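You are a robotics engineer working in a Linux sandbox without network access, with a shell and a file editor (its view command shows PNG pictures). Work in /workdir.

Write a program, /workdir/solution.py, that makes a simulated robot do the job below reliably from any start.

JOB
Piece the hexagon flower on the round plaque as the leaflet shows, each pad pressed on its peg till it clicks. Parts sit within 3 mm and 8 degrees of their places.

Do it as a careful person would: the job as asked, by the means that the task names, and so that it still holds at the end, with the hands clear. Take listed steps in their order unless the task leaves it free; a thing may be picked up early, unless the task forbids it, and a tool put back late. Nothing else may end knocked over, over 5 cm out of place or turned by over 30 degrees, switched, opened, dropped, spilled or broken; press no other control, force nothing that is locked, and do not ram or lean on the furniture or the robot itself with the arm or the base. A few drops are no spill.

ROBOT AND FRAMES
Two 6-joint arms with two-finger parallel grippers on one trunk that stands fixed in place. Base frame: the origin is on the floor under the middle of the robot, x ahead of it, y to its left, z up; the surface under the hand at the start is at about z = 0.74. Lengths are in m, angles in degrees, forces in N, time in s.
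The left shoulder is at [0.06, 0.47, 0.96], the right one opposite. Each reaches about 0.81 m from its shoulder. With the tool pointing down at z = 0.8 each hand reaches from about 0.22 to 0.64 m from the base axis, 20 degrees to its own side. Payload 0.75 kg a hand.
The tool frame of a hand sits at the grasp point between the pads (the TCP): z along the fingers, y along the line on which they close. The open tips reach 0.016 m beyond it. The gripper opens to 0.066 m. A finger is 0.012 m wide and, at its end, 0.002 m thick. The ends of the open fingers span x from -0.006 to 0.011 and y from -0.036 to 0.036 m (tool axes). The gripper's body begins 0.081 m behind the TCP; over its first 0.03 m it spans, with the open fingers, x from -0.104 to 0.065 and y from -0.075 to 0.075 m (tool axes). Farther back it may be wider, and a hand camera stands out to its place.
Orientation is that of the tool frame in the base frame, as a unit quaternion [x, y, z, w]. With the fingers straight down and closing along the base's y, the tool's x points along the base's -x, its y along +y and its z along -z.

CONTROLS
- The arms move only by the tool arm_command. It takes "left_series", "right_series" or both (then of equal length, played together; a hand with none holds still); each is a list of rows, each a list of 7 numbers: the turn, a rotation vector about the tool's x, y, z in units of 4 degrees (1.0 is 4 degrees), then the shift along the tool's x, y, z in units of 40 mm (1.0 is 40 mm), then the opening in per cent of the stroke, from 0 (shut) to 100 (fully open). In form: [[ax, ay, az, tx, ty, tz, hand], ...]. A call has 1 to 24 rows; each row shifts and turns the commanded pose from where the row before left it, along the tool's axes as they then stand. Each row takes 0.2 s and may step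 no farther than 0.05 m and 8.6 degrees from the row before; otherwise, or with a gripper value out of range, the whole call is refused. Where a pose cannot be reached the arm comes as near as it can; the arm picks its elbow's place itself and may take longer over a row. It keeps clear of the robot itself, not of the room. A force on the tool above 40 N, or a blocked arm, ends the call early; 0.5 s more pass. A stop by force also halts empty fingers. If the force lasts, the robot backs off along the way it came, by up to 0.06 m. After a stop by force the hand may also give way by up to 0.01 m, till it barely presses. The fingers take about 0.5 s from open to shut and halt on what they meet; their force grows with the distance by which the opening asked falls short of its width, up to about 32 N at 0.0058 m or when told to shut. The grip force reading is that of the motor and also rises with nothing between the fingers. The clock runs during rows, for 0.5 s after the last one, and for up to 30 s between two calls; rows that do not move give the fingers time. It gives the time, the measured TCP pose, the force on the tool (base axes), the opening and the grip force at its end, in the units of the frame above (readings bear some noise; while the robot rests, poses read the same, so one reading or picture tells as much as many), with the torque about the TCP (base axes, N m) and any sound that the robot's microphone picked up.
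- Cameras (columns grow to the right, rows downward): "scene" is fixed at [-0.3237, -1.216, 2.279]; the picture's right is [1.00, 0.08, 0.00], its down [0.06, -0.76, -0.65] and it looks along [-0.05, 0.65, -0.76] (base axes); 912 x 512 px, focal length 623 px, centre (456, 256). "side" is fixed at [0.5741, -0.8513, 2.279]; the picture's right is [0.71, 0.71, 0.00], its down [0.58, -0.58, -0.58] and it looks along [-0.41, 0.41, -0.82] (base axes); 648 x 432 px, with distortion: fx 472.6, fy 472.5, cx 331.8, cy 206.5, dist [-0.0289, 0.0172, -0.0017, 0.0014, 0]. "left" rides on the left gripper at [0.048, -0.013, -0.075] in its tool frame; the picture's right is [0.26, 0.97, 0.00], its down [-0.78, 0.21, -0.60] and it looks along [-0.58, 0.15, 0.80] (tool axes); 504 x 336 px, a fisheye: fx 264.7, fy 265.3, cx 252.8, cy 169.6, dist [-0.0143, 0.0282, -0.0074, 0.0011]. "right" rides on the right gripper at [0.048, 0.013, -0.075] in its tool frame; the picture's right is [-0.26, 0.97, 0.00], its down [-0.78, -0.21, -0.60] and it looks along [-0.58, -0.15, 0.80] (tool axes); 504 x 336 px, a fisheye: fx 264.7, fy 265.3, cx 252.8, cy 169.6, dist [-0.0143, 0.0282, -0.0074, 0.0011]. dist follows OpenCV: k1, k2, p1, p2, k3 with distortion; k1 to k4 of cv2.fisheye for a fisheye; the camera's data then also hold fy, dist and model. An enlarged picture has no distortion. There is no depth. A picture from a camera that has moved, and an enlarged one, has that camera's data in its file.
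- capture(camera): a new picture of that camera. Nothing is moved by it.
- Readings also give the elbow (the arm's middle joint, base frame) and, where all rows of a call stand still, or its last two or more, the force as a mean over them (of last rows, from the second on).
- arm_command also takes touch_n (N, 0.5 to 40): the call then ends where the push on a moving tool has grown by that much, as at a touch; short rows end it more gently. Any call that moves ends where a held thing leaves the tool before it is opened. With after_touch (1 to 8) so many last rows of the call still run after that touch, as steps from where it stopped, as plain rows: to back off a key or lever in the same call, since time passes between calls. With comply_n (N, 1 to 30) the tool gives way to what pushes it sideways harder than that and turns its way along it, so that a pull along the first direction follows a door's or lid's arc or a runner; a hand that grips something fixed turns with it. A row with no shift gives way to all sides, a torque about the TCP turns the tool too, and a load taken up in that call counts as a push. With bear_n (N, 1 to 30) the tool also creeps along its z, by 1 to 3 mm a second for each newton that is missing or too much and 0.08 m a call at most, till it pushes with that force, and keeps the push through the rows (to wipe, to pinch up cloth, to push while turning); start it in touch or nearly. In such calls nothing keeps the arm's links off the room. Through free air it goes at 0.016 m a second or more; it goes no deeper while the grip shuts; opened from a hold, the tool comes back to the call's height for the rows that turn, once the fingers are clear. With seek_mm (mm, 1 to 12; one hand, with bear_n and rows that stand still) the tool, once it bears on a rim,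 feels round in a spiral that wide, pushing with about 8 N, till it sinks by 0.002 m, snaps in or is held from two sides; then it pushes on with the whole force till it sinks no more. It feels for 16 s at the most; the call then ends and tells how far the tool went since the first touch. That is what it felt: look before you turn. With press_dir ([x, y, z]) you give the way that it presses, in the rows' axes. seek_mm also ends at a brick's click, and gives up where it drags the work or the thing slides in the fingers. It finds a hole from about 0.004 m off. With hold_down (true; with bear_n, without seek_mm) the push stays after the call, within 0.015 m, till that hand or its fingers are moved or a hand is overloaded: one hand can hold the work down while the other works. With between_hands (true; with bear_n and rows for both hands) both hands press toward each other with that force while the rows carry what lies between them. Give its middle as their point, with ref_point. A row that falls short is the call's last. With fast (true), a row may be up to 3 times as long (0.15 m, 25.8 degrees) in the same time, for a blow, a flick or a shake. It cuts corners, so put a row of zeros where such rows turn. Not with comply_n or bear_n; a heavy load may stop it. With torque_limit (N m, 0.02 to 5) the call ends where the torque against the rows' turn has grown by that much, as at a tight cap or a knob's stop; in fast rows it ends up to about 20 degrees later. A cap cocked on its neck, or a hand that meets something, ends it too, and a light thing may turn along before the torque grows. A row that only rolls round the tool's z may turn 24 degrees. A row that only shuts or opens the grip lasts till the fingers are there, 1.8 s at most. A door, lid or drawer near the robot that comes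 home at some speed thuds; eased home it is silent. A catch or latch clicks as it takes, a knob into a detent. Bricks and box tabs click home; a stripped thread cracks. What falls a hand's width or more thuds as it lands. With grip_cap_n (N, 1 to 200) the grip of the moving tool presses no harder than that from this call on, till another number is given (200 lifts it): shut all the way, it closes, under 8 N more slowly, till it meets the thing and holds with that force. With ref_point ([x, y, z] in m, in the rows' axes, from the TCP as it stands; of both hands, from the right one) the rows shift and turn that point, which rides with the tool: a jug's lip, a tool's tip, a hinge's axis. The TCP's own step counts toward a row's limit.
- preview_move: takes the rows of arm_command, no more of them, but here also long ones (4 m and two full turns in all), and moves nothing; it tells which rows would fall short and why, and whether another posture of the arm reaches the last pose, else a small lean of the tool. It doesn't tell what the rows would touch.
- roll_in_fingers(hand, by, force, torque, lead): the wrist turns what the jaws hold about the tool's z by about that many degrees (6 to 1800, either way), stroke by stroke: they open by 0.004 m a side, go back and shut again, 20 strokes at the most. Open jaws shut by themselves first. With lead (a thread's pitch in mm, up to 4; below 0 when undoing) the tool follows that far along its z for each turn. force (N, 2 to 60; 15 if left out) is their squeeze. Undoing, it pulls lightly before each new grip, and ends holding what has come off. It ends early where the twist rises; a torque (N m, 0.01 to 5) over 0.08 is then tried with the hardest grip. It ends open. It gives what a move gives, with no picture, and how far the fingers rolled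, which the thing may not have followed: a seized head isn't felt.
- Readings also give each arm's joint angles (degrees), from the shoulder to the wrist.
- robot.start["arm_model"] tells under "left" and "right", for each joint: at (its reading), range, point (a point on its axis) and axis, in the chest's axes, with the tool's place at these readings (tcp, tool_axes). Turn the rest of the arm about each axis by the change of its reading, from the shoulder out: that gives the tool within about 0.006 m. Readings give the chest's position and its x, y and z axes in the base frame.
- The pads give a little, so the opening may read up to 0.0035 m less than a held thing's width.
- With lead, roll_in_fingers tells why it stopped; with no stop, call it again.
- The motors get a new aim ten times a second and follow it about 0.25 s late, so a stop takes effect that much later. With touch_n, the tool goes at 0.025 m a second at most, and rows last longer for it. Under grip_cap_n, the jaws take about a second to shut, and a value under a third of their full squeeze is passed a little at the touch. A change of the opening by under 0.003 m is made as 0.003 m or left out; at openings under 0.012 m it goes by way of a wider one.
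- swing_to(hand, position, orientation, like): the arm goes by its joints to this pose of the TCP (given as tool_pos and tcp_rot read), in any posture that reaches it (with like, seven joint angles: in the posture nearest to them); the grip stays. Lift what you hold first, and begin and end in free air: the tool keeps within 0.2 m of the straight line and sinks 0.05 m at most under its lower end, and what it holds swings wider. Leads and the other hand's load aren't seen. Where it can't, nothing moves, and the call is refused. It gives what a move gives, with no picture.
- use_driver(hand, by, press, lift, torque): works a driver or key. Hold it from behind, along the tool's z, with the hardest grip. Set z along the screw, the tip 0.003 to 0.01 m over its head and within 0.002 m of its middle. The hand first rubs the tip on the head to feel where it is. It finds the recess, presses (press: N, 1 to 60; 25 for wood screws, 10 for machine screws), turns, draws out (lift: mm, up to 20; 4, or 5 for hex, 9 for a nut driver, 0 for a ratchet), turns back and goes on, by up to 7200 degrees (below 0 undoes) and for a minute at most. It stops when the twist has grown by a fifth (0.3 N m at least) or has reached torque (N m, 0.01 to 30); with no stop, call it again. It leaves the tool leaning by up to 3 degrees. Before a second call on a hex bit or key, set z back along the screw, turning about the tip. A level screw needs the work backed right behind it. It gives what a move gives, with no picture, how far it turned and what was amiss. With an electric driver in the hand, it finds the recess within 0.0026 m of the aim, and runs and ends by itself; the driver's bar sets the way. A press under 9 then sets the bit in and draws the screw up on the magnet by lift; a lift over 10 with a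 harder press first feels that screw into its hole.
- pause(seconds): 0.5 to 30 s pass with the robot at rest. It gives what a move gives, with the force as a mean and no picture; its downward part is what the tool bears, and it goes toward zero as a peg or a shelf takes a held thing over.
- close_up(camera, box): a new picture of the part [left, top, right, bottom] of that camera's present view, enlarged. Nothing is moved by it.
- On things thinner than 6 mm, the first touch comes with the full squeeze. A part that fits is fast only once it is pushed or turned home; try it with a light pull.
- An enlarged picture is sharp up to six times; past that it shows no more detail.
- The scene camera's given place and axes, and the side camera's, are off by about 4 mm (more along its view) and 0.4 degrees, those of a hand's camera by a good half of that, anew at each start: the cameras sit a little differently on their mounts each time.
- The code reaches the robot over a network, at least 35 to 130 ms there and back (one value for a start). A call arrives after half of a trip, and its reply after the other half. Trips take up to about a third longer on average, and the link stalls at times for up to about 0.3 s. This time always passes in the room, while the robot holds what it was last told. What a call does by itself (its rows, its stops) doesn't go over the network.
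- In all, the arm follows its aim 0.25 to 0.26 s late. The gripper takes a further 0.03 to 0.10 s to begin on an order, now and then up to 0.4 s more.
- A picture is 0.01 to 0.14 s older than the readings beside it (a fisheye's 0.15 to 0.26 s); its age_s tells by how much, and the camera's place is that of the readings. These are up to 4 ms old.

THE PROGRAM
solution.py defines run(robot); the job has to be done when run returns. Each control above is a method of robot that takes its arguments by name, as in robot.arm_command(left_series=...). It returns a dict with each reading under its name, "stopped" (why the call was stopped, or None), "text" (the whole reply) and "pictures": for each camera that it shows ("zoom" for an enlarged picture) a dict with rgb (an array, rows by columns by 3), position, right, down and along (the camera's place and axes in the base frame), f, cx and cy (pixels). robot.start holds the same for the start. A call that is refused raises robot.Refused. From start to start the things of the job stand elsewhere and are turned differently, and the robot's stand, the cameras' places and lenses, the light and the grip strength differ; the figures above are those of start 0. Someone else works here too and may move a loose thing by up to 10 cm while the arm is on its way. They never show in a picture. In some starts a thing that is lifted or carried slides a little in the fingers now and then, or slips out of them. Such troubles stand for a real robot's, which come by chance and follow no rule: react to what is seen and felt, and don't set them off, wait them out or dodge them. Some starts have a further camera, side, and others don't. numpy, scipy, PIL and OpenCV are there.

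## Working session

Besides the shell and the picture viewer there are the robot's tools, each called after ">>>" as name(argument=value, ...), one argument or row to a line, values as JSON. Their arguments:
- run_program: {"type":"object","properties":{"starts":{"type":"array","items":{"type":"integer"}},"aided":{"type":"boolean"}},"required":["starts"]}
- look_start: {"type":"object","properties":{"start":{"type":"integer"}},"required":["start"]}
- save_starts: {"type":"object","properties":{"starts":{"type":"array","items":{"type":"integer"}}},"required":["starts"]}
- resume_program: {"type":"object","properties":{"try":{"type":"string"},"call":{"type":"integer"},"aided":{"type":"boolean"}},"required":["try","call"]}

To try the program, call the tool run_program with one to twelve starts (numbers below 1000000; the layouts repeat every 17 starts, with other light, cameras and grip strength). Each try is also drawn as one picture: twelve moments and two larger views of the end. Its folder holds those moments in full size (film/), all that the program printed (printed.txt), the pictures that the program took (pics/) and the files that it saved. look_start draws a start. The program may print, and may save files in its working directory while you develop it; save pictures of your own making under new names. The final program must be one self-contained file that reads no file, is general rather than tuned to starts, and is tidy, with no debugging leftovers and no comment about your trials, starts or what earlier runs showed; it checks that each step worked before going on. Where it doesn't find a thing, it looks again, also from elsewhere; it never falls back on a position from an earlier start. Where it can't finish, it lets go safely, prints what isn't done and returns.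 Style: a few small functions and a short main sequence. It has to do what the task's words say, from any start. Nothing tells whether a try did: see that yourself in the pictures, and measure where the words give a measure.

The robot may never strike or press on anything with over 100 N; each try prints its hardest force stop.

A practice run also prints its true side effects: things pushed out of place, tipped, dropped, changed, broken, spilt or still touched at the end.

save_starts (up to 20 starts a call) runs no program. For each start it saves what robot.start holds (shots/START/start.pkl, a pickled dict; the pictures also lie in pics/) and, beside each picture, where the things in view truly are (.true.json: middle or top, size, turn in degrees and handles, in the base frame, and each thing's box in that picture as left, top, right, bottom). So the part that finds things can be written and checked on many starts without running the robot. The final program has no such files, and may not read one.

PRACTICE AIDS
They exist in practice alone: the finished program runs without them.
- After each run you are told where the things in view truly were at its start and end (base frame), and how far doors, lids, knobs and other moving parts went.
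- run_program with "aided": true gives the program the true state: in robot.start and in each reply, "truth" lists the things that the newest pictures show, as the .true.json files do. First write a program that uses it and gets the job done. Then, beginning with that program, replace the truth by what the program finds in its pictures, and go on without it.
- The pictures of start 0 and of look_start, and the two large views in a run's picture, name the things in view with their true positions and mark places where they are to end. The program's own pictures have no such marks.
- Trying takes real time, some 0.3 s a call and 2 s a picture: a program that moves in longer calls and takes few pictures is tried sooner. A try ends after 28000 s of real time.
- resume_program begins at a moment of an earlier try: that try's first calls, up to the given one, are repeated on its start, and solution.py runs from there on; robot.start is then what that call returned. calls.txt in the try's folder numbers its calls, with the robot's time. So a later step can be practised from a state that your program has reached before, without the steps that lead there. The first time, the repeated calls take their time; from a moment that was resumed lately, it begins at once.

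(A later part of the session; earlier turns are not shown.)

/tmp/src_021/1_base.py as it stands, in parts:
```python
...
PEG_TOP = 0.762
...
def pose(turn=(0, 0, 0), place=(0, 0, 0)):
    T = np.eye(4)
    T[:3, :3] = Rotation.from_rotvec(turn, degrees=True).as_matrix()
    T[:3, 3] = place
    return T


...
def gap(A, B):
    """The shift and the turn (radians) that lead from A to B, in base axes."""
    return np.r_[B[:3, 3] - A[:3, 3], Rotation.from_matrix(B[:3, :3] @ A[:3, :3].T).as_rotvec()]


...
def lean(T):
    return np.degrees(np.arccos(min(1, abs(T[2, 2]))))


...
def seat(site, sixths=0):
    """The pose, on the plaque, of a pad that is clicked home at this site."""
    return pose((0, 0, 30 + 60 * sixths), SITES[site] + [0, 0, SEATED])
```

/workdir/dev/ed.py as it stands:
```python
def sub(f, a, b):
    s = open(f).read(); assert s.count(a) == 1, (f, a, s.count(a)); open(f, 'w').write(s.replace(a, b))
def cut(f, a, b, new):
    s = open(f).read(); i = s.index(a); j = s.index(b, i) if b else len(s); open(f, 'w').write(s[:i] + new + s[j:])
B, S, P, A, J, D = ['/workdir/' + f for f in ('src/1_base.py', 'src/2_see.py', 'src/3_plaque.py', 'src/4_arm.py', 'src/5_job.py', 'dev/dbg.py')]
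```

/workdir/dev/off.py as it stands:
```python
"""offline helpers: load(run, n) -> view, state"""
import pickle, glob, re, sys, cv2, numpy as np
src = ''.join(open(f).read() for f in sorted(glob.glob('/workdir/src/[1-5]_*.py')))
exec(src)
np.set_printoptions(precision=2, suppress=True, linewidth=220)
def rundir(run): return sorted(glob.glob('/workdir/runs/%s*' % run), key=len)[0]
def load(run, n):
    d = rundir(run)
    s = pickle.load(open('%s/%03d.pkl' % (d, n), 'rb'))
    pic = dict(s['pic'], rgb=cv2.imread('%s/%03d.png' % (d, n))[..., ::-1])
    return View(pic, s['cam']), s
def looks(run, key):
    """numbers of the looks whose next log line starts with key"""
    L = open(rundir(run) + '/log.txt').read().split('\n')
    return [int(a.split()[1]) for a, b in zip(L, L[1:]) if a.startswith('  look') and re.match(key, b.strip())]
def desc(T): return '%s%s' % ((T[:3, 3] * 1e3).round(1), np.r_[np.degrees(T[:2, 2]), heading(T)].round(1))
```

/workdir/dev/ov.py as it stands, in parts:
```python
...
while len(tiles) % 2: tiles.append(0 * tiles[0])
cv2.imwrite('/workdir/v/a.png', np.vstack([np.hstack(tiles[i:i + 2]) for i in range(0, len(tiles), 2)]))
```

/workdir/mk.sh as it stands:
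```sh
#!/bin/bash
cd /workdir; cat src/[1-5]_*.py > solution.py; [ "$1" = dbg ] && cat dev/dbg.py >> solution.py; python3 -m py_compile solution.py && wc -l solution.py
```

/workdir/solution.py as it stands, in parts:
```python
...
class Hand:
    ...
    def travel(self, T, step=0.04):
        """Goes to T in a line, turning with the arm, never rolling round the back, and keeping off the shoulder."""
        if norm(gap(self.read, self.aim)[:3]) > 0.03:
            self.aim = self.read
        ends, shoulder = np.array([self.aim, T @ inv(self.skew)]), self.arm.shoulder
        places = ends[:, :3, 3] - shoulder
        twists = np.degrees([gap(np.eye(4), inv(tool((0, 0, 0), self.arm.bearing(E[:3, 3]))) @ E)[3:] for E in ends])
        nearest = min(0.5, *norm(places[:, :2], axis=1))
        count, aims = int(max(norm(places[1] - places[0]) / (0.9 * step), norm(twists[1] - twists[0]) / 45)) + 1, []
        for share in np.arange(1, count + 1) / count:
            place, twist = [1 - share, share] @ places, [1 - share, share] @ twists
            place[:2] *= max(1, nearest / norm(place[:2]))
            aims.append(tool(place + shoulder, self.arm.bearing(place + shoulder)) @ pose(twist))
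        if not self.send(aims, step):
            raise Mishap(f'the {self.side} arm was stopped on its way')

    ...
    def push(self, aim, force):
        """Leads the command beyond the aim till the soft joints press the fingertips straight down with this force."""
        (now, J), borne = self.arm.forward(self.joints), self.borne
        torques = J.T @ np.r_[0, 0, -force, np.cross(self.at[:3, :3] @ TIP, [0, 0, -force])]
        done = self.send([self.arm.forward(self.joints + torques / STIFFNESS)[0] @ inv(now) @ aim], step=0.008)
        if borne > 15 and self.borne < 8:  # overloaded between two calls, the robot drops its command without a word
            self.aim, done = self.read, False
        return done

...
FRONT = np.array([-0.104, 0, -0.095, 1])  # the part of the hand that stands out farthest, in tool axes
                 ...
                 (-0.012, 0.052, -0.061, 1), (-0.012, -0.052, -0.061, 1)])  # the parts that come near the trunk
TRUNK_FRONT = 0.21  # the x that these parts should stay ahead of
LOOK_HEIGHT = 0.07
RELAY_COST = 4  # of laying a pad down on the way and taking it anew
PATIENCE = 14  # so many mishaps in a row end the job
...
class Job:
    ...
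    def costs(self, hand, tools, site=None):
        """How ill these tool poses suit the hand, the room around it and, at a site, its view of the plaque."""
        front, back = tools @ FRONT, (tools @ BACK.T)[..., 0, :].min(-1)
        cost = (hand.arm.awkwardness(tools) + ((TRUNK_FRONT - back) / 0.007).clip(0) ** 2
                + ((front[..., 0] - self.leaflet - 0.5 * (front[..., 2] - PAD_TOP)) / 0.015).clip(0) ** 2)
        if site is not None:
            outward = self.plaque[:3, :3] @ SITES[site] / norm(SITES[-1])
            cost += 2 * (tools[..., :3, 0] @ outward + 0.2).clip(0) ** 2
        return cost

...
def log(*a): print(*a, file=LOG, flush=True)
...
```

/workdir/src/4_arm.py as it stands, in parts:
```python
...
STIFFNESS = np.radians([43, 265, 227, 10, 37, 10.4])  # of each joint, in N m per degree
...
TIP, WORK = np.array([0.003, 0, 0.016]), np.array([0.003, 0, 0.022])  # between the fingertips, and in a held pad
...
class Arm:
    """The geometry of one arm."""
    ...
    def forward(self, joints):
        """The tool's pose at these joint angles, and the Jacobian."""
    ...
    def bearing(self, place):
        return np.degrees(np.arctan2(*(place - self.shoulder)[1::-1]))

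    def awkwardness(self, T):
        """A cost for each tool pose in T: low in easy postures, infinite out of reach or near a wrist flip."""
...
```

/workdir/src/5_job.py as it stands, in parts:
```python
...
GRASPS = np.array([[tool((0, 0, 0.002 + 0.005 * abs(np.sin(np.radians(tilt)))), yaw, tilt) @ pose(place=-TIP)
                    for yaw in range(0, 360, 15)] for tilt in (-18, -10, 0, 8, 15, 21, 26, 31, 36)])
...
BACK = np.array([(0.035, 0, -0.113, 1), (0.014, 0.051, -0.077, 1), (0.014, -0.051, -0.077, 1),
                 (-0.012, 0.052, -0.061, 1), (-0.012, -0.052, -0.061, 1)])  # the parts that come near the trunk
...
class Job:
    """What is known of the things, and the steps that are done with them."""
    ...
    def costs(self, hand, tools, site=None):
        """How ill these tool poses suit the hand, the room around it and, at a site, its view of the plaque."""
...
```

```bash
cd /workdir; export OMP_NUM_THREADS=1 OPENBLAS_NUM_THREADS=1; cat > /tmp/m.py <<'EOF'
exec(open('/workdir/dev/off.py').read())
st = pickle.load(open('/workdir/shots/3/start.pkl', 'rb'))
class H: pass
hands = []
for s in ('left', 'right'):
    h = H(); h.arm = Arm(st['arm_model'][s], st['chest position']); h.side = s; hands.append(h)
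def ik(arm, T):
    best = None
    for r in (-90, 0, 90):
        q0 = np.array([arm.bearing(T[:3, 3]), 40, 70, 0, 60, r])
        f = least_squares(lambda q: gap(arm.forward(q)[0], T) * [1, 1, 1, .2, .2, .2], q0)
        if f.cost < 1e-8 and abs(f.x[3]) < 90: return f.x
    return f.x
def pushed(arm, T, F):
    q = ik(arm, T); now, Jc = arm.forward(q)
    tq = Jc.T @ np.r_[0, 0, -F, np.cross(T[:3, :3] @ TIP, [0, 0, -F])]
    return 1e3 * (arm.forward(q + tq / STIFFNESS)[0] @ BACK.T)[0].min(), q
j = Job.__new__(Job)
for c, yaw in (((0.332, 0.053), 9), ((0.358, 0.124), -88), ((0.373, 0.161), -91), ((0.33, 0.0), 0)):
    j.plaque = pose((0, 0, yaw), (*c, PEG_TOP)); j.leaflet = c[0] + 0.17
    for site in range(19):
        G = j.plaque @ seat(site)
        if G[0, 3] > 0.29: continue
        print(c, site, (G[:2, 3] * 1e3).round())
        for h in hands:
            out = []
            for front in (0.21, 0.225, 0.235):
                TRUNK_FRONT = front
                cost = j.costs(h, G @ GRASPS, site); k = cost.argmin(); T = (G @ GRASPS).reshape(-1, 4, 4)[k]
                if np.isfinite(cost.min()):
                    b, q = pushed(h.arm, T, 31)
                    out.append('%.1f (awk %.1f) tilt %2.0f back %.0f -> %.0f' % (cost.min(), h.arm.awkwardness(T), lean(T), 1e3 * (T @ BACK.T)[0].min(), b))
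            print('     ', h.side, ' | '.join(out))
EOF
python3 /tmp/m.py
```

```text
(0.332, 0.053) 1 [285.  45.]
      left 0.1 (awk 0.1) tilt  0 back 231 -> 223 | 0.1 (awk 0.1) tilt  0 back 231 -> 223 | 0.2 (awk 0.0) tilt  0 back 232 -> 225
      right 0.3 (awk 0.2) tilt  8 back 233 -> 227 | 0.3 (awk 0.2) tilt  8 back 233 -> 227 | 0.3 (awk 0.3) tilt  8 back 235 -> 233
(0.332, 0.053) 7 [254.  83.]
      left 0.4 (awk 0.4) tilt  0 back 210 -> 202 | 0.7 (awk 0.7) tilt  0 back 231 -> 223 | 0.9 (awk 0.9) tilt  0 back 234 -> 226
      right 0.7 (awk 0.7) tilt 15 back 209 -> 211 | 1.6 (awk 1.5) tilt 21 back 223 -> 233 | 2.8 (awk 2.8) tilt 21 back 235 -> 251
(0.332, 0.053) 8 [267.   1.]
      left 0.0 (awk 0.0) tilt  0 back 216 -> 210 | 0.3 (awk 0.3) tilt 10 back 231 -> 229 | 0.6 (awk 0.5) tilt  0 back 233 -> 224
      right 0.3 (awk 0.2) tilt  0 back 218 -> 209 | 0.4 (awk 0.4) tilt  0 back 225 -> 216 | 0.5 (awk 0.5) tilt  0 back 235 -> 226
(0.332, 0.053) 13 [237.  38.]
      left 0.6 (awk 0.6) tilt  0 back 214 -> 207 | 0.9 (awk 0.9) tilt  8 back 225 -> 226 | 1.4 (awk 1.4) tilt 15 back 234 -> 243
      right 0.6 (awk 0.6) tilt  0 back 217 -> 210 | 0.9 (awk 0.9) tilt  8 back 228 -> 231 | 1.4 (awk 1.4) tilt 15 back 237 -> 250
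(0.332, 0.053) 14 [272. 128.]
      left 0.5 (awk 0.4) tilt  0 back 227 -> 218 | 0.5 (awk 0.4) tilt  0 back 227 -> 218 | 0.6 (awk 0.6) tilt  0 back 237 -> 228
      right 1.4 (awk 1.3) tilt 21 back 208 -> 198 | 2.0 (awk 2.0) tilt 26 back 223 -> 222 | 3.6 (awk 3.6) tilt 31 back 235 -> 242
(0.358, 0.124) 10 [275. 121.]
      left 0.1 (awk 0.1) tilt  0 back 221 -> 212 | 0.2 (awk 0.1) tilt  0 back 223 -> 215 | 0.5 (awk 0.5) tilt  0 back 235 -> 225
      right 1.5 (awk 1.1) tilt 21 back 215 -> 207 | 1.6 (awk 1.5) tilt 21 back 223 -> 219 | 2.6 (awk 2.3) tilt 26 back 231 -> 233
(0.358, 0.124) 15 [273. 169.]
      left 0.3 (awk 0.2) tilt  0 back 220 -> 211 | 0.4 (awk 0.4) tilt  0 back 225 -> 216 | 0.6 (awk 0.5) tilt  0 back 233 -> 224
      right 3.2 (awk 3.2) tilt 36 back 209 -> 198 | 4.4 (awk 4.2) tilt 36 back 222 -> 215 | 7.3 (awk 7.3) tilt 36 back 233 -> 237
(0.358, 0.124) 17 [277.  73.]
      left 0.0 (awk 0.0) tilt  0 back 225 -> 217 | 0.0 (awk 0.0) tilt  0 back 225 -> 217 | 0.3 (awk 0.2) tilt 10 back 236 -> 232
      right 1.0 (awk 0.9) tilt 15 back 235 -> 239 | 1.0 (awk 0.9) tilt 15 back 235 -> 239 | 1.0 (awk 0.9) tilt 15 back 235 -> 239
(0.373, 0.161) 10 [290. 162.]
      left 0.2 (awk 0.2) tilt  0 back 236 -> 226 | 0.2 (awk 0.2) tilt  0 back 236 -> 226 | 0.2 (awk 0.2) tilt  0 back 236 -> 226
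      right 3.4 (awk 3.1) tilt 36 back 223 -> 211 | 3.5 (awk 3.1) tilt 36 back 223 -> 211 | 4.1 (awk 4.0) tilt 36 back 237 -> 228
(0.373, 0.161) 17 [289. 114.]
      left 0.0 (awk 0.0) tilt  0 back 237 -> 229 | 0.0 (awk 0.0) tilt  0 back 237 -> 229 | 0.0 (awk 0.0) tilt  0 back 237 -> 229
      right 2.3 (awk 1.4) tilt 21 back 237 -> 231 | 2.3 (awk 1.4) tilt 21 back 237 -> 231 | 2.3 (awk 1.4) tilt 21 back 237 -> 231
(0.33, 0.0) 1 [282.   0.]
      left 0.1 (awk 0.1) tilt  0 back 228 -> 220 | 0.1 (awk 0.1) tilt  0 back 228 -> 220 | 0.3 (awk 0.3) tilt  0 back 235 -> 226
      right 0.1 (awk 0.1) tilt  0 back 228 -> 220 | 0.1 (awk 0.1) tilt  0 back 228 -> 220 | 0.3 (awk 0.3) tilt  0 back 235 -> 226
(0.33, 0.0) 7 [258.  42.]
      left 0.3 (awk 0.3) tilt  0 back 211 -> 203 | 0.6 (awk 0.6) tilt  0 back 230 -> 222 | 0.8 (awk 0.8) tilt  0 back 243 -> 235
      right 0.2 (awk 0.0) tilt  0 back 208 -> 202 | 0.5 (awk 0.5) tilt  0 back 230 -> 222 | 0.7 (awk 0.7) tilt  0 back 243 -> 235
(0.33, 0.0) 8 [258. -42.]
      left 0.2 (awk 0.0) tilt  0 back 208 -> 202 | 0.5 (awk 0.5) tilt  0 back 230 -> 222 | 0.7 (awk 0.7) tilt  0 back 243 -> 235
      right 0.3 (awk 0.3) tilt  0 back 211 -> 203 | 0.6 (awk 0.6) tilt  0 back 230 -> 222 | 0.8 (awk 0.8) tilt  0 back 243 -> 235
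(0.33, 0.0) 13 [234.   0.]
      left 0.7 (awk 0.7) tilt  0 back 219 -> 212 | 1.0 (awk 1.0) tilt  8 back 230 -> 229 | 1.4 (awk 1.4) tilt 15 back 239 -> 244
      right 0.7 (awk 0.7) tilt  0 back 219 -> 212 | 1.0 (awk 1.0) tilt  8 back 230 -> 229 | 1.4 (awk 1.4) tilt 15 back 239 -> 244
(0.33, 0.0) 14 [282.  83.]
      left 0.6 (awk 0.5) tilt  0 back 243 -> 234 | 0.6 (awk 0.5) tilt  0 back 243 -> 234 | 0.6 (awk 0.5) tilt  0 back 243 -> 234
      right 0.5 (awk 0.5) tilt 15 back 224 -> 216 | 0.5 (awk 0.5) tilt 15 back 224 -> 216 | 0.8 (awk 0.7) tilt 15 back 233 -> 232
(0.33, 0.0) 15 [282. -83.]
      left 0.5 (awk 0.5) tilt 15 back 224 -> 216 | 0.5 (awk 0.5) tilt 15 back 224 -> 216 | 0.8 (awk 0.8) tilt 15 back 233 -> 232
      right 0.6 (awk 0.5) tilt  0 back 243 -> 234 | 0.6 (awk 0.5) tilt  0 back 243 -> 234 | 0.6 (awk 0.5) tilt  0 back 243 -> 234
```

```bash
cd /workdir; export OMP_NUM_THREADS=1 OPENBLAS_NUM_THREADS=1
python3 - <<'EOF'
exec(open('/workdir/dev/ed.py').read())
sub(J, "TRUNK_FRONT = 0.21  # the x that these parts should stay ahead of\n",
       "TRUNK_FRONT = 0.21  # the x that these parts should stay ahead of\nPUSH_ROOM = 0.02  # how much nearer to the trunk the command goes in pressing\n")
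sub(J, """        front, back = tools @ FRONT, (tools @ BACK.T)[..., 0, :].min(-1)
""", """        front, back = tools @ FRONT, (tools @ BACK.T)[..., 0, :].min(-1) - (0 if site is None else PUSH_ROOM)
""")
sub(A, """        if norm(gap(self.read, self.aim)[:3]) > 0.03:
""", """        if norm(gap(self.read, self.aim)[:3]) > 0.045:  # more than the arm sags, so the command is not at the aim
""")
sub(A, "# overloaded between two calls, the robot drops its command without a word", "# when overloaded, the robot takes the push back by itself")
EOF
./mk.sh; awk 'length > 120 {print FILENAME": "FNR": "length}' solution.py; grep -n -i -E "open\(|pickle|debug|trial|start [0-9]|log\(" solution.py | grep -v "np.log"; rm -rf /tmp/src_022; cp -r src /tmp/src_022; cp solution.py /tmp/solution_022.py
python3 - <<'EOF'
import re,glob,numpy as np
num = lambda s: [float(x) for x in re.findall(r'-?\d+\.?\d*', s)]
R=[]
for d in sorted(glob.glob('/workdir/runs/021_start*')):
    for l in open(d+'/log.txt'):
        if l.startswith('    held'): c=num(l.split('change')[1]); R.append((round(np.linalg.norm(c[:3]),1), round(np.hypot(c[3],c[4]),1), c[5], d[-3:]))
print(len(R), sorted(R)[-5:], sorted(R,key=lambda r:r[1])[-5:], sorted(R,key=lambda r:abs(r[2]))[-5:])
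EOF
```

```text
1059 solution.py
484 [(np.float64(4.1), np.float64(2.1), -0.3, '101'), (np.float64(4.4), np.float64(0.4), 0.1, '111'), (np.float64(4.5), np.float64(3.0), -5.3, '103'), (np.float64(5.1), np.float64(1.7), 0.2, '106'), (np.float64(6.2), np.float64(1.8), -0.5, '107')] [(np.float64(2.3), np.float64(4.5), 4.2, '100'), (np.float64(1.3), np.float64(4.8), 0.4, '104'), (np.float64(0.8), np.float64(5.2), -0.7, '103'), (np.float64(1.0), np.float64(5.7), 0.2, '109'), (np.float64(1.0), np.float64(6.4), 0.0, '103')] [(np.float64(2.2), np.float64(1.2), 5.9, '107'), (np.float64(0.2), np.float64(0.8), -6.4, '107'), (np.float64(0.3), np.float64(1.6), 6.5, '110'), (np.float64(0.6), np.float64(2.5), 6.8, '108'), (np.float64(0.8), np.float64(1.8), 7.6, '107')]
```

>>> run_program(
  starts=[112,113,114,115,116,117,118,119,120,121,122,124],
)

```text
start 112: the program ran to its end; ended at 1187 s after 874 calls; force stops 0; side effects: none; picture: runs/022_start112/film.png
truly, at the start (base frame, m): round plaque middle [0.488, 0.042, 0.751], turned -3.0 degrees; hexagon pad middle [0.329, 0.262, 0.761], turned -92.0 degrees; hexagon pad middle [0.408, -0.18, 0.761], turned -89.0 degrees; hexagon pad middle [0.52, 0.406, 0.761], turned -115.0 degrees; hexagon pad middle [0.307, -0.152, 0.761], turned 85.0 degrees; hexagon pad middle [0.558, -0.253, 0.761], turned -154.0 degrees; hexagon pad middle [0.412, 0.407, 0.761], turned -92.0 degrees; hexagon pad middle [0.486, 0.33, 0.761], turned -92.0 degrees; hexagon pad middle [0.56, 0.253, 0.761], turned -92.0 degrees; hexagon pad middle [0.332, 0.336, 0.761], turned -92.0 degrees; hexagon pad middle [0.411, -0.328, 0.761], turned -89.0 degrees; hexagon pad middle [0.335, 0.41, 0.761], turned -92.0 degrees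; hexagon pad middle [0.488, -0.326, 0.761], turned -89.0 degrees; hexagon pad middle [0.333, -0.256, 0.761], turned -89.0 degrees; hexagon pad middle [0.504, -0.173, 0.761], turned -114.0 degrees; hexagon pad middle [0.483, 0.256, 0.761], turned -92.0 degrees
truly, at the end (base frame, m): round plaque middle [0.481, 0.046, 0.751], turned -3.0 degrees; hexagon pad middle [0.481, 0.046, 0.769], turned -63.0 degrees; hexagon pad middle [0.454, 0.006, 0.769], turned -63.0 degrees; hexagon pad middle [0.507, 0.086, 0.769], turned -123.0 degrees; hexagon pad middle [0.528, 0.044, 0.769], turned 117.0 degrees; hexagon pad middle [0.502, 0.003, 0.769], turned -123.0 degrees; hexagon pad middle [0.459, 0.089, 0.769], turned -63.0 degrees; hexagon pad middle [0.433, 0.049, 0.769], turned 176.0 degrees; hexagon pad middle [0.555, 0.084, 0.769], turned -123.0 degrees; hexagon pad middle [0.385, 0.052, 0.769], turned 177.0 degrees; hexagon pad middle [0.476, -0.037, 0.769], turned -65.0 degrees; hexagon pad middle [0.437, 0.132, 0.769], turned -63.0 degrees; hexagon pad middle [0.55, 0.001, 0.769], turned -123.0 degrees; hexagon pad middle [0.428, -0.034, 0.769], turned 176.0 degrees; hexagon pad middle [0.411, 0.092, 0.769], turned -123.0 degrees; hexagon pad middle [0.576, 0.041, 0.769], turned -63.0 degrees
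All pads are clicked home.

start 113: the program ran to its end; ended at 1246 s after 933 calls; force stops 0; side effects: none; picture: runs/022_start113/film.png
truly, at the start (base frame, m): round plaque middle [0.465, 0.054, 0.751], turned -172.0 degrees; hexagon pad middle [0.335, 0.256, 0.761], turned -90.0 degrees; hexagon pad middle [0.418, -0.178, 0.761], turned -87.0 degrees; hexagon pad middle [0.495, 0.427, 0.761], turned -65.0 degrees; hexagon pad middle [0.327, -0.223, 0.761], turned -52.0 degrees; hexagon pad middle [0.499, -0.248, 0.761], turned -87.0 degrees; hexagon pad middle [0.412, 0.404, 0.761], turned -90.0 degrees; hexagon pad middle [0.522, 0.323, 0.761], turned -87.0 degrees; hexagon pad middle [0.611, 0.3, 0.758], turned -51.0 degrees; hexagon pad middle [0.335, 0.33, 0.761], turned -90.0 degrees; hexagon pad middle [0.426, -0.325, 0.761], turned -87.0 degrees; hexagon pad middle [0.335, 0.404, 0.761], turned -90.0 degrees; hexagon pad middle [0.596, -0.318, 0.761], turned -131.0 degrees; hexagon pad middle [0.499, -0.328, 0.761], turned -24.0 degrees; hexagon pad middle [0.542, -0.172, 0.761], turned -28.0 degrees; hexagon pad middle [0.489, 0.256, 0.761], turned -90.0 degrees
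truly, at the end (base frame, m): round plaque middle [0.461, 0.054, 0.751], turned -172.0 degrees; hexagon pad middle [0.461, 0.054, 0.769], turned -111.0 degrees; hexagon pad middle [0.49, 0.016, 0.769], turned -172.0 degrees; hexagon pad middle [0.478, 0.099, 0.769], turned -50.0 degrees; hexagon pad middle [0.443, 0.009, 0.769], turned 8.0 degrees; hexagon pad middle [0.413, 0.047, 0.769], turned -51.0 degrees; hexagon pad middle [0.431, 0.092, 0.769], turned -51.0 degrees; hexagon pad middle [0.508, 0.061, 0.769], turned -112.0 degrees; hexagon pad middle [0.526, 0.106, 0.769], turned -50.0 degrees; hexagon pad middle [0.366, 0.04, 0.769], turned -171.0 degrees; hexagon pad middle [0.473, -0.028, 0.769], turned -113.0 degrees; hexagon pad middle [0.401, 0.129, 0.769], turned -51.0 degrees; hexagon pad middle [0.538, 0.023, 0.769], turned -173.0 degrees; hexagon pad middle [0.52, -0.021, 0.769], turned 68.0 degrees; hexagon pad middle [0.383, 0.085, 0.769], turned 9.0 degrees; hexagon pad middle [0.556, 0.068, 0.769], turned -111.0 degrees
the right hand does not get to the knob
All pads are clicked home.

start 114: the program ran to its end; ended at 1175 s after 886 calls; force stops 0; side effects: none; picture: runs/022_start114/film.png
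truly, at the start (base frame, m): round plaque middle [0.44, 0.108, 0.751], turned 2.0 degrees; hexagon pad middle [0.386, 0.294, 0.761], turned -44.0 degrees; hexagon pad middle [0.468, -0.139, 0.761], turned -98.0 degrees; hexagon pad middle [0.605, 0.46, 0.761], turned -167.0 degrees; hexagon pad middle [0.378, -0.106, 0.761], turned -99.0 degrees; hexagon pad middle [0.534, -0.222, 0.761], turned -98.0 degrees; hexagon pad middle [0.475, 0.447, 0.761], turned 167.0 degrees; hexagon pad middle [0.538, 0.38, 0.761], turned -90.0 degrees; hexagon pad middle [0.664, 0.302, 0.758], turned -127.0 degrees; hexagon pad middle [0.351, 0.376, 0.761], turned 171.0 degrees; hexagon pad middle [0.445, -0.305, 0.761], turned 88.0 degrees; hexagon pad middle [0.384, 0.454, 0.761], turned -90.0 degrees; hexagon pad middle [0.533, -0.3, 0.761], turned -138.0 degrees; hexagon pad middle [0.382, -0.202, 0.761], turned -98.0 degrees; hexagon pad middle [0.628, -0.133, 0.761], turned -101.0 degrees; hexagon pad middle [0.538, 0.306, 0.761], turned -90.0 degrees
truly, at the end (base frame, m): round plaque middle [0.436, 0.107, 0.751], turned 2.0 degrees; hexagon pad middle [0.436, 0.107, 0.769], turned -58.0 degrees; hexagon pad middle [0.414, 0.064, 0.769], turned -57.0 degrees; hexagon pad middle [0.458, 0.149, 0.769], turned -118.0 degrees; hexagon pad middle [0.484, 0.109, 0.769], turned -57.0 degrees; hexagon pad middle [0.388, 0.105, 0.769], turned -58.0 degrees; hexagon pad middle [0.462, 0.066, 0.769], turned 121.0 degrees; hexagon pad middle [0.41, 0.147, 0.769], turned -58.0 degrees; hexagon pad middle [0.51, 0.068, 0.769], turned -114.0 degrees; hexagon pad middle [0.532, 0.111, 0.769], turned 121.0 degrees; hexagon pad middle [0.366, 0.062, 0.769], turned -118.0 degrees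; hexagon pad middle [0.481, 0.192, 0.769], turned -118.0 degrees; hexagon pad middle [0.44, 0.024, 0.769], turned -118.0 degrees; hexagon pad middle [0.392, 0.022, 0.769], turned 62.0 degrees; hexagon pad middle [0.362, 0.145, 0.769], turned -57.0 degrees; hexagon pad middle [0.385, 0.188, 0.769], turned -58.0 degrees
All pads are clicked home.

start 115: the program ran to its end; ended at 1396 s after 997 calls; force stops 0; side effects: none; picture: runs/022_start115/film.png
truly, at the start (base frame, m): round plaque middle [0.485, 0.02, 0.751], turned -90.0 degrees; hexagon pad middle [0.308, 0.251, 0.761], turned 98.0 degrees; hexagon pad middle [0.409, -0.178, 0.761], turned -89.0 degrees; hexagon pad middle [0.476, 0.409, 0.761], turned -87.0 degrees; hexagon pad middle [0.314, -0.168, 0.761], turned 122.0 degrees; hexagon pad middle [0.523, -0.252, 0.761], turned 144.0 degrees; hexagon pad middle [0.399, 0.405, 0.761], turned -87.0 degrees; hexagon pad middle [0.48, 0.336, 0.761], turned -87.0 degrees; hexagon pad middle [0.667, 0.251, 0.753], turned -158.0 degrees; hexagon pad middle [0.326, 0.327, 0.761], turned -87.0 degrees; hexagon pad middle [0.411, -0.357, 0.761], turned -52.0 degrees; hexagon pad middle [0.322, 0.401, 0.761], turned -87.0 degrees; hexagon pad middle [0.489, -0.325, 0.761], turned -89.0 degrees; hexagon pad middle [0.334, -0.254, 0.761], turned -89.0 degrees; hexagon pad middle [0.521, -0.176, 0.761], turned -1.0 degrees; hexagon pad middle [0.513, 0.261, 0.761], turned 123.0 degrees
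truly, at the end (base frame, m): round plaque middle [0.478, 0.024, 0.751], turned -89.0 degrees; hexagon pad middle [0.478, 0.024, 0.769], turned 150.0 degrees; hexagon pad middle [0.437, 0.0, 0.769], turned -89.0 degrees; hexagon pad middle [0.477, 0.072, 0.769], turned -89.0 degrees; hexagon pad middle [0.52, 0.001, 0.769], turned -149.0 degrees; hexagon pad middle [0.479, -0.024, 0.769], turned 151.0 degrees; hexagon pad middle [0.436, 0.048, 0.769], turned -150.0 degrees; hexagon pad middle [0.519, 0.049, 0.769], turned -149.0 degrees; hexagon pad middle [0.518, 0.097, 0.769], turned -148.0 degrees; hexagon pad middle [0.476, 0.12, 0.769], turned -29.0 degrees; hexagon pad middle [0.437, -0.048, 0.769], turned -91.0 degrees; hexagon pad middle [0.394, 0.071, 0.769], turned 150.0 degrees; hexagon pad middle [0.561, 0.026, 0.769], turned -29.0 degrees; hexagon pad middle [0.479, -0.072, 0.769], turned -149.0 degrees; hexagon pad middle [0.521, -0.047, 0.769], turned -30.0 degrees; hexagon pad middle [0.56, 0.074, 0.769], turned 91.0 degrees
a red pad is not where it was
All pads are clicked home.

start 116: the program ran to its end; ended at 1361 s after 1073 calls; force stops 0; side effects: none; picture: runs/022_start116/film.png
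truly, at the start (base frame, m): round plaque middle [0.508, 0.18, 0.751], turned -91.0 degrees; hexagon pad middle [0.306, 0.403, 0.761], turned -6.0 degrees; hexagon pad middle [0.404, -0.02, 0.761], turned -87.0 degrees; hexagon pad middle [0.525, 0.56, 0.761], turned -111.0 degrees; hexagon pad middle [0.313, 0.007, 0.761], turned -147.0 degrees; hexagon pad middle [0.576, -0.125, 0.761], turned -76.0 degrees; hexagon pad middle [0.41, 0.588, 0.761], turned 112.0 degrees; hexagon pad middle [0.489, 0.48, 0.761], turned -90.0 degrees; hexagon pad middle [0.564, 0.448, 0.761], turned 13.0 degrees; hexagon pad middle [0.335, 0.48, 0.761], turned -90.0 degrees; hexagon pad middle [0.413, -0.178, 0.761], turned 2.0 degrees; hexagon pad middle [0.335, 0.554, 0.761], turned -90.0 degrees; hexagon pad middle [0.49, -0.163, 0.761], turned -87.0 degrees; hexagon pad middle [0.332, -0.098, 0.761], turned -87.0 degrees; hexagon pad middle [0.585, -0.051, 0.761], turned 12.0 degrees; hexagon pad middle [0.489, 0.406, 0.761], turned -90.0 degrees
truly, at the end (base frame, m): round plaque middle [0.507, 0.18, 0.751], turned -91.0 degrees; hexagon pad middle [0.507, 0.18, 0.769], turned -31.0 degrees; hexagon pad middle [0.548, 0.156, 0.769], turned -91.0 degrees; hexagon pad middle [0.507, 0.132, 0.769], turned -151.0 degrees; hexagon pad middle [0.465, 0.157, 0.769], turned -151.0 degrees; hexagon pad middle [0.549, 0.204, 0.769], turned 29.0 degrees; hexagon pad middle [0.466, 0.205, 0.769], turned -31.0 degrees; hexagon pad middle [0.508, 0.228, 0.769], turned -91.0 degrees; hexagon pad middle [0.59, 0.179, 0.769], turned -31.0 degrees; hexagon pad middle [0.425, 0.23, 0.769], turned 149.0 degrees; hexagon pad middle [0.424, 0.182, 0.769], turned 30.0 degrees; hexagon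 pad middle [0.509, 0.276, 0.769], turned -90.0 degrees; hexagon pad middle [0.467, 0.253, 0.769], turned 29.0 degrees; hexagon pad middle [0.59, 0.131, 0.769], turned -31.0 degrees; hexagon pad middle [0.548, 0.108, 0.769], turned 29.0 degrees; hexagon pad middle [0.591, 0.227, 0.769], turned -91.0 degrees
All pads are clicked home.

start 117: the program ran to its end; ended at 1172 s after 913 calls; force stops 0; side effects: none; picture: runs/022_start117/film.png
truly, at the start (base frame, m): round plaque middle [0.393, 0.082, 0.751], turned -91.0 degrees; hexagon pad middle [0.291, 0.329, 0.761], turned -91.0 degrees; hexagon pad middle [0.349, -0.135, 0.761], turned -80.0 degrees; hexagon pad middle [0.497, 0.477, 0.761], turned 79.0 degrees; hexagon pad middle [0.273, -0.148, 0.761], turned -80.0 degrees; hexagon pad middle [0.456, -0.194, 0.761], turned -77.0 degrees; hexagon pad middle [0.371, 0.476, 0.761], turned -91.0 degrees; hexagon pad middle [0.479, 0.399, 0.761], turned -16.0 degrees; hexagon pad middle [0.561, 0.29, 0.759], turned -126.0 degrees; hexagon pad middle [0.292, 0.403, 0.761], turned -91.0 degrees; hexagon pad middle [0.375, -0.28, 0.761], turned -80.0 degrees; hexagon pad middle [0.294, 0.477, 0.761], turned -91.0 degrees; hexagon pad middle [0.473, -0.271, 0.761], turned -134.0 degrees; hexagon pad middle [0.286, -0.221, 0.761], turned -80.0 degrees; hexagon pad middle [0.533, -0.132, 0.761], turned -12.0 degrees; hexagon pad middle [0.466, 0.3, 0.761], turned -145.0 degrees
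truly, at the end (base frame, m): round plaque middle [0.391, 0.083, 0.751], turned -91.0 degrees; hexagon pad middle [0.391, 0.083, 0.769], turned -91.0 degrees; hexagon pad middle [0.39, 0.035, 0.769], turned -93.0 degrees; hexagon pad middle [0.432, 0.058, 0.769], turned 29.0 degrees; hexagon pad middle [0.349, 0.059, 0.769], turned -31.0 degrees; hexagon pad middle [0.35, 0.107, 0.769], turned -32.0 degrees; hexagon pad middle [0.392, 0.131, 0.769], turned -91.0 degrees; hexagon pad middle [0.433, 0.106, 0.769], turned -31.0 degrees; hexagon pad middle [0.434, 0.154, 0.769], turned -89.0 degrees; hexagon pad middle [0.309, 0.132, 0.769], turned 148.0 degrees; hexagon pad middle [0.474, 0.081, 0.769], turned -31.0 degrees; hexagon pad middle [0.393, 0.179, 0.769], turned -91.0 degrees; hexagon pad middle [0.308, 0.084, 0.769], turned -90.0 degrees; hexagon pad middle [0.389, -0.013, 0.769], turned -152.0 degrees; hexagon pad middle [0.431, 0.01, 0.769], turned -32.0 degrees; hexagon pad middle [0.473, 0.033, 0.769], turned -151.0 degrees
All pads are clicked home.

start 118: the program ran to its end; ended at 1303 s after 973 calls; force stops 0; side effects: none; picture: runs/022_start118/film.png
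truly, at the start (base frame, m): round plaque middle [0.455, 0.029, 0.751], turned -92.0 degrees; hexagon pad middle [0.337, 0.258, 0.761], turned -92.0 degrees; hexagon pad middle [0.431, -0.179, 0.761], turned -94.0 degrees; hexagon pad middle [0.542, 0.417, 0.761], turned 80.0 degrees; hexagon pad middle [0.33, -0.179, 0.761], turned 2.0 degrees; hexagon pad middle [0.581, -0.278, 0.761], turned 104.0 degrees; hexagon pad middle [0.42, 0.402, 0.761], turned -92.0 degrees; hexagon pad middle [0.525, 0.323, 0.761], turned 79.0 degrees; hexagon pad middle [0.612, 0.277, 0.759], turned -66.0 degrees; hexagon pad middle [0.34, 0.332, 0.761], turned -92.0 degrees; hexagon pad middle [0.42, -0.327, 0.761], turned -94.0 degrees; hexagon pad middle [0.343, 0.406, 0.761], turned -92.0 degrees; hexagon pad middle [0.509, -0.352, 0.761], turned -131.0 degrees; hexagon pad middle [0.349, -0.247, 0.761], turned -94.0 degrees; hexagon pad middle [0.508, -0.185, 0.761], turned -94.0 degrees; hexagon pad middle [0.5, 0.224, 0.761], turned -12.0 degrees
truly, at the end (base frame, m): round plaque middle [0.452, 0.029, 0.751], turned -92.0 degrees; hexagon pad middle [0.452, 0.029, 0.769], turned -91.0 degrees; hexagon pad middle [0.451, -0.019, 0.769], turned -93.0 degrees; hexagon pad middle [0.495, 0.052, 0.769], turned 29.0 degrees; hexagon pad middle [0.41, 0.006, 0.769], turned 29.0 degrees; hexagon pad middle [0.493, 0.004, 0.769], turned 149.0 degrees; hexagon pad middle [0.412, 0.054, 0.769], turned 149.0 degrees; hexagon pad middle [0.454, 0.077, 0.769], turned 90.0 degrees; hexagon pad middle [0.536, 0.027, 0.769], turned -92.0 degrees; hexagon pad middle [0.455, 0.125, 0.769], turned -91.0 degrees; hexagon pad middle [0.369, 0.031, 0.769], turned -32.0 degrees; hexagon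 pad middle [0.371, 0.079, 0.769], turned 149.0 degrees; hexagon pad middle [0.413, 0.102, 0.769], turned -151.0 degrees; hexagon pad middle [0.45, -0.067, 0.769], turned -152.0 degrees; hexagon pad middle [0.492, -0.044, 0.769], turned -93.0 degrees; hexagon pad middle [0.537, 0.074, 0.769], turned -31.0 degrees
the right hand does not get to the knob
All pads are clicked home.

start 119: the program ran to its end; ended at 1178 s after 906 calls; force stops 0; side effects: none; picture: runs/022_start119/film.png
truly, at the start (base frame, m): round plaque middle [0.359, 0.126, 0.751], turned -86.0 degrees; hexagon pad middle [0.224, 0.347, 0.761], turned -85.0 degrees; hexagon pad middle [0.322, -0.082, 0.761], turned -87.0 degrees; hexagon pad middle [0.399, 0.522, 0.761], turned -139.0 degrees; hexagon pad middle [0.22, -0.08, 0.761], turned -140.0 degrees; hexagon pad middle [0.456, -0.141, 0.761], turned 107.0 degrees; hexagon pad middle [0.283, 0.526, 0.761], turned -21.0 degrees; hexagon pad middle [0.371, 0.433, 0.761], turned -85.0 degrees; hexagon pad middle [0.481, 0.393, 0.761], turned 169.0 degrees; hexagon pad middle [0.218, 0.421, 0.761], turned -85.0 degrees; hexagon pad middle [0.329, -0.229, 0.761], turned -87.0 degrees; hexagon pad middle [0.212, 0.495, 0.761], turned -85.0 degrees; hexagon pad middle [0.497, -0.239, 0.761], turned -98.0 degrees; hexagon pad middle [0.249, -0.159, 0.761], turned -87.0 degrees; hexagon pad middle [0.487, -0.06, 0.761], turned 95.0 degrees; hexagon pad middle [0.407, 0.322, 0.76], turned -108.0 degrees
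truly, at the end (base frame, m): round plaque middle [0.356, 0.125, 0.751], turned -85.0 degrees; hexagon pad middle [0.356, 0.125, 0.769], turned -144.0 degrees; hexagon pad middle [0.36, 0.077, 0.769], turned -84.0 degrees; hexagon pad middle [0.312, 0.145, 0.769], turned 95.0 degrees; hexagon pad middle [0.395, 0.153, 0.769], turned 155.0 degrees; hexagon pad middle [0.317, 0.097, 0.769], turned 156.0 degrees; hexagon pad middle [0.399, 0.105, 0.769], turned -84.0 degrees; hexagon pad middle [0.352, 0.173, 0.769], turned -85.0 degrees; hexagon pad middle [0.308, 0.193, 0.769], turned -144.0 degrees; hexagon pad middle [0.435, 0.18, 0.769], turned -85.0 degrees; hexagon pad middle [0.439, 0.132, 0.769], turned -85.0 degrees; hexagon pad middle [0.347, 0.221, 0.769], turned -85.0 degrees; hexagon pad middle [0.273, 0.118, 0.769], turned -25.0 degrees; hexagon pad middle [0.277, 0.07, 0.769], turned 94.0 degrees; hexagon pad middle [0.404, 0.057, 0.769], turned 95.0 degrees; hexagon pad middle [0.443, 0.085, 0.769], turned -84.0 degrees
All pads are clicked home.

start 120: the program ran to its end; ended at 1521 s after 1124 calls; force stops 0; side effects: none; picture: runs/022_start120/film.png
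truly, at the start (base frame, m): round plaque middle [0.376, 0.159, 0.751], turned -92.0 degrees; hexagon pad middle [0.289, 0.359, 0.761], turned -88.0 degrees; hexagon pad middle [0.361, -0.076, 0.761], turned -92.0 degrees; hexagon pad middle [0.463, 0.526, 0.761], turned 146.0 degrees; hexagon pad middle [0.268, -0.043, 0.761], turned -106.0 degrees; hexagon pad middle [0.436, -0.152, 0.761], turned -92.0 degrees; hexagon pad middle [0.36, 0.51, 0.761], turned -88.0 degrees; hexagon pad middle [0.478, 0.434, 0.761], turned 94.0 degrees; hexagon pad middle [0.573, 0.383, 0.757], turned -3.0 degrees; hexagon pad middle [0.286, 0.433, 0.761], turned -88.0 degrees; hexagon pad middle [0.528, -0.24, 0.761], turned -69.0 degrees; hexagon pad middle [0.255, 0.537, 0.761], turned -9.0 degrees; hexagon pad middle [0.434, -0.226, 0.761], turned -92.0 degrees; hexagon pad middle [0.26, -0.195, 0.761], turned -49.0 degrees; hexagon pad middle [0.51, -0.104, 0.761], turned -7.0 degrees; hexagon pad middle [0.443, 0.365, 0.761], turned -88.0 degrees
truly, at the end (base frame, m): round plaque middle [0.375, 0.157, 0.751], turned -92.0 degrees; hexagon pad middle [0.375, 0.157, 0.769], turned -92.0 degrees; hexagon pad middle [0.416, 0.132, 0.769], turned -92.0 degrees; hexagon pad middle [0.376, 0.205, 0.769], turned 148.0 degrees; hexagon pad middle [0.417, 0.18, 0.769], turned -91.0 degrees; hexagon pad middle [0.334, 0.182, 0.769], turned -92.0 degrees; hexagon pad middle [0.374, 0.109, 0.769], turned -152.0 degrees; hexagon pad middle [0.333, 0.134, 0.769], turned 28.0 degrees; hexagon pad middle [0.336, 0.23, 0.769], turned 148.0 degrees; hexagon pad middle [0.457, 0.106, 0.769], turned -91.0 degrees; hexagon pad middle [0.414, 0.084, 0.769], turned -32.0 degrees; hexagon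 pad middle [0.293, 0.207, 0.769], turned -151.0 degrees; hexagon pad middle [0.292, 0.159, 0.769], turned -91.0 degrees; hexagon pad middle [0.372, 0.061, 0.769], turned -32.0 degrees; hexagon pad middle [0.331, 0.086, 0.769], turned 28.0 degrees; hexagon pad middle [0.291, 0.111, 0.769], turned -152.0 degrees
a red pad is not where it was
All pads are clicked home.

start 121: the program ran to its end; ended at 1171 s after 873 calls; force stops 0; side effects: none; picture: runs/022_start121/film.png
truly, at the start (base frame, m): round plaque middle [0.385, 0.125, 0.751], turned -91.0 degrees; hexagon pad middle [0.224, 0.381, 0.761], turned -98.0 degrees; hexagon pad middle [0.311, -0.076, 0.761], turned -90.0 degrees; hexagon pad middle [0.465, 0.529, 0.761], turned 122.0 degrees; hexagon pad middle [0.234, -0.076, 0.761], turned -90.0 degrees; hexagon pad middle [0.4, -0.134, 0.761], turned 166.0 degrees; hexagon pad middle [0.344, 0.52, 0.761], turned -112.0 degrees; hexagon pad middle [0.387, 0.433, 0.761], turned -98.0 degrees; hexagon pad middle [0.491, 0.307, 0.758], turned -132.0 degrees; hexagon pad middle [0.234, 0.454, 0.761], turned -98.0 degrees; hexagon pad middle [0.311, -0.224, 0.761], turned -90.0 degrees; hexagon pad middle [0.245, 0.528, 0.761], turned -98.0 degrees; hexagon pad middle [0.431, -0.246, 0.761], turned 77.0 degrees; hexagon pad middle [0.234, -0.15, 0.761], turned -90.0 degrees; hexagon pad middle [0.488, -0.107, 0.761], turned 0.0 degrees; hexagon pad middle [0.397, 0.324, 0.761], turned 148.0 degrees
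truly, at the end (base frame, m): round plaque middle [0.384, 0.123, 0.751], turned -91.0 degrees; hexagon pad middle [0.384, 0.123, 0.769], turned -150.0 degrees; hexagon pad middle [0.425, 0.099, 0.769], turned -91.0 degrees; hexagon pad middle [0.342, 0.1, 0.769], turned 30.0 degrees; hexagon pad middle [0.343, 0.148, 0.769], turned -31.0 degrees; hexagon pad middle [0.383, 0.075, 0.769], turned -151.0 degrees; hexagon pad middle [0.426, 0.147, 0.769], turned -151.0 degrees; hexagon pad middle [0.384, 0.171, 0.769], turned -90.0 degrees; hexagon pad middle [0.467, 0.122, 0.769], turned -151.0 degrees; hexagon pad middle [0.301, 0.172, 0.769], turned 150.0 degrees; hexagon pad middle [0.426, 0.195, 0.769], turned -31.0 degrees; hexagon pad middle [0.468, 0.17, 0.769], turned -151.0 degrees; hexagon pad middle [0.425, 0.051, 0.769], turned 29.0 degrees; hexagon pad middle [0.383, 0.027, 0.769], turned 88.0 degrees; hexagon pad middle [0.301, 0.124, 0.769], turned 30.0 degrees; hexagon pad middle [0.466, 0.074, 0.769], turned 149.0 degrees
All pads are clicked home.

start 122: the program ran to its end; ended at 1289 s after 928 calls; force stops 0; side effects: none; picture: runs/022_start122/film.png
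truly, at the start (base frame, m): round plaque middle [0.452, -0.017, 0.751], turned 5.0 degrees; hexagon pad middle [0.285, 0.206, 0.761], turned -90.0 degrees; hexagon pad middle [0.361, -0.226, 0.761], turned -90.0 degrees; hexagon pad middle [0.439, 0.354, 0.761], turned -90.0 degrees; hexagon pad middle [0.261, -0.215, 0.761], turned 128.0 degrees; hexagon pad middle [0.438, -0.3, 0.761], turned -90.0 degrees; hexagon pad middle [0.361, 0.372, 0.761], turned 99.0 degrees; hexagon pad middle [0.439, 0.28, 0.761], turned -90.0 degrees; hexagon pad middle [0.563, 0.174, 0.758], turned -26.0 degrees; hexagon pad middle [0.285, 0.28, 0.761], turned -90.0 degrees; hexagon pad middle [0.346, -0.409, 0.761], turned 66.0 degrees; hexagon pad middle [0.285, 0.354, 0.761], turned -90.0 degrees; hexagon pad middle [0.475, -0.4, 0.761], turned -22.0 degrees; hexagon pad middle [0.284, -0.3, 0.761], turned -90.0 degrees; hexagon pad middle [0.518, -0.245, 0.761], turned 146.0 degrees; hexagon pad middle [0.439, 0.206, 0.761], turned -90.0 degrees
truly, at the end (base frame, m): round plaque middle [0.451, -0.016, 0.751], turned 6.0 degrees; hexagon pad middle [0.451, -0.016, 0.769], turned -175.0 degrees; hexagon pad middle [0.479, -0.055, 0.769], turned -115.0 degrees; hexagon pad middle [0.404, -0.021, 0.769], turned -175.0 degrees; hexagon pad middle [0.432, -0.06, 0.769], turned 65.0 degrees; hexagon pad middle [0.499, -0.012, 0.769], turned -114.0 degrees; hexagon pad middle [0.423, 0.022, 0.769], turned 126.0 degrees; hexagon pad middle [0.471, 0.027, 0.769], turned -113.0 degrees; hexagon pad middle [0.519, 0.032, 0.769], turned -54.0 degrees; hexagon pad middle [0.491, 0.071, 0.769], turned -114.0 degrees; hexagon pad middle [0.46, -0.099, 0.769], turned 65.0 degrees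; hexagon pad middle [0.395, 0.061, 0.769], turned -53.0 degrees; hexagon pad middle [0.375, 0.018, 0.769], turned 66.0 degrees; hexagon pad middle [0.412, -0.104, 0.769], turned -174.0 degrees; hexagon pad middle [0.527, -0.05, 0.769], turned -174.0 degrees; hexagon pad middle [0.547, -0.007, 0.769], turned 6.0 degrees
a red pad is not where it was
All pads are clicked home.

start 124: the program ran to its end; ended at 1184 s after 892 calls; force stops 0; side effects: none; picture: runs/022_start124/film.png
truly, at the start (base frame, m): round plaque middle [0.334, 0.055, 0.751], turned 7.0 degrees; hexagon pad middle [0.233, 0.264, 0.761], turned -92.0 degrees; hexagon pad middle [0.311, -0.176, 0.761], turned -90.0 degrees; hexagon pad middle [0.451, 0.438, 0.761], turned -140.0 degrees; hexagon pad middle [0.233, -0.149, 0.761], turned -3.0 degrees; hexagon pad middle [0.477, -0.289, 0.761], turned 52.0 degrees; hexagon pad middle [0.308, 0.397, 0.761], turned 93.0 degrees; hexagon pad middle [0.389, 0.334, 0.761], turned -92.0 degrees; hexagon pad middle [0.492, 0.293, 0.761], turned -9.0 degrees; hexagon pad middle [0.235, 0.338, 0.761], turned -92.0 degrees; hexagon pad middle [0.311, -0.324, 0.761], turned -90.0 degrees; hexagon pad middle [0.233, 0.42, 0.761], turned -38.0 degrees; hexagon pad middle [0.388, -0.324, 0.761], turned -90.0 degrees; hexagon pad middle [0.21, -0.241, 0.761], turned -78.0 degrees; hexagon pad middle [0.404, -0.207, 0.761], turned 156.0 degrees; hexagon pad middle [0.387, 0.26, 0.761], turned -92.0 degrees
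truly, at the end (base frame, m): round plaque middle [0.333, 0.054, 0.751], turned 9.0 degrees; hexagon pad middle [0.333, 0.054, 0.769], turned -111.0 degrees; hexagon pad middle [0.363, 0.017, 0.769], turned -112.0 degrees; hexagon pad middle [0.351, 0.099, 0.769], turned -171.0 degrees; hexagon pad middle [0.315, 0.009, 0.769], turned -52.0 degrees; hexagon pad middle [0.286, 0.047, 0.769], turned 128.0 degrees; hexagon pad middle [0.303, 0.092, 0.769], turned -52.0 degrees; hexagon pad middle [0.38, 0.061, 0.769], turned -111.0 degrees; hexagon pad middle [0.398, 0.106, 0.769], turned 8.0 degrees; hexagon pad middle [0.428, 0.068, 0.769], turned -111.0 degrees; hexagon pad middle [0.256, 0.084, 0.769], turned 67.0 degrees; hexagon pad middle [0.273, 0.129, 0.769], turned 8.0 degrees; hexagon pad middle [0.345, -0.028, 0.769], turned -112.0 degrees; hexagon pad middle [0.298, -0.035, 0.769], turned -111.0 degrees; hexagon pad middle [0.41, 0.024, 0.769], turned -172.0 degrees; hexagon pad middle [0.238, 0.04, 0.769], turned 128.0 degrees
All pads are clicked home.
```

```bash
cd /workdir; export OMP_NUM_THREADS=1 OPENBLAS_NUM_THREADS=1
cmp solution.py /tmp/solution_022.py && cmp solution.py runs/022_start112/solution.py && echo same; cat runs/022_start*/printed.txt | sort | uniq -c; ls runs/022_start112/pics | sort -n | tail -4; cat runs/022_start112/pics/$(ls runs/022_start112/pics | grep json | sort -n | tail -1) | head -c 700; echo
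python3 - <<'EOF'
import glob, cv2, numpy as np, os
tiles=[]
for d in sorted(glob.glob('/workdir/runs/022_start*')):
    f=sorted(glob.glob(d+'/pics/*.png'), key=lambda f:int(os.path.basename(f).split('_')[0]))[-1]
    a=cv2.resize(cv2.imread(f),(360,240), interpolation=cv2.INTER_AREA)
    s=cv2.imread(sorted(glob.glob(d+'/film/11_*.png'))[0]); print(s.shape, end=' ')
    s=cv2.resize(s,(540*240//304,240), interpolation=cv2.INTER_AREA)
    t=np.hstack([s,a]); cv2.putText(t,d[-3:],(4,18),0,0.6,(0,255,255),2); tiles.append(t)
cv2.imwrite('/workdir/v/a.png', np.vstack([np.hstack(tiles[i:i+2]) for i in range(0,12,2)]))
EOF
```

```text
same
     12 All pads are clicked home.
      3 a red pad is not where it was
      2 the right hand does not get to the knob
904_left.json
904_left.png
921_left.json
921_left.png
{"position": [0.4794, 0.0917, 0.8965], "right": [0.3242, 0.9391, -0.1143], "down": [0.4902, -0.0635, 0.8692], "along": [0.809, -0.3379, -0.4809], "f": 264.7, "cx": 252.8, "cy": 169.6, "fy": 265.3, "dist": [-0.0143, 0.0282, -0.0074, 0.0011], "model": "fisheye", "age_s": 0.215}
(400, 640, 3) (400, 640, 3) (400, 640, 3) (400, 640, 3) (400, 640, 3) (400, 640, 3) (400, 640, 3) (400, 640, 3) (400, 640, 3) (400, 640, 3) (400, 640, 3) (400, 640, 3) 
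```

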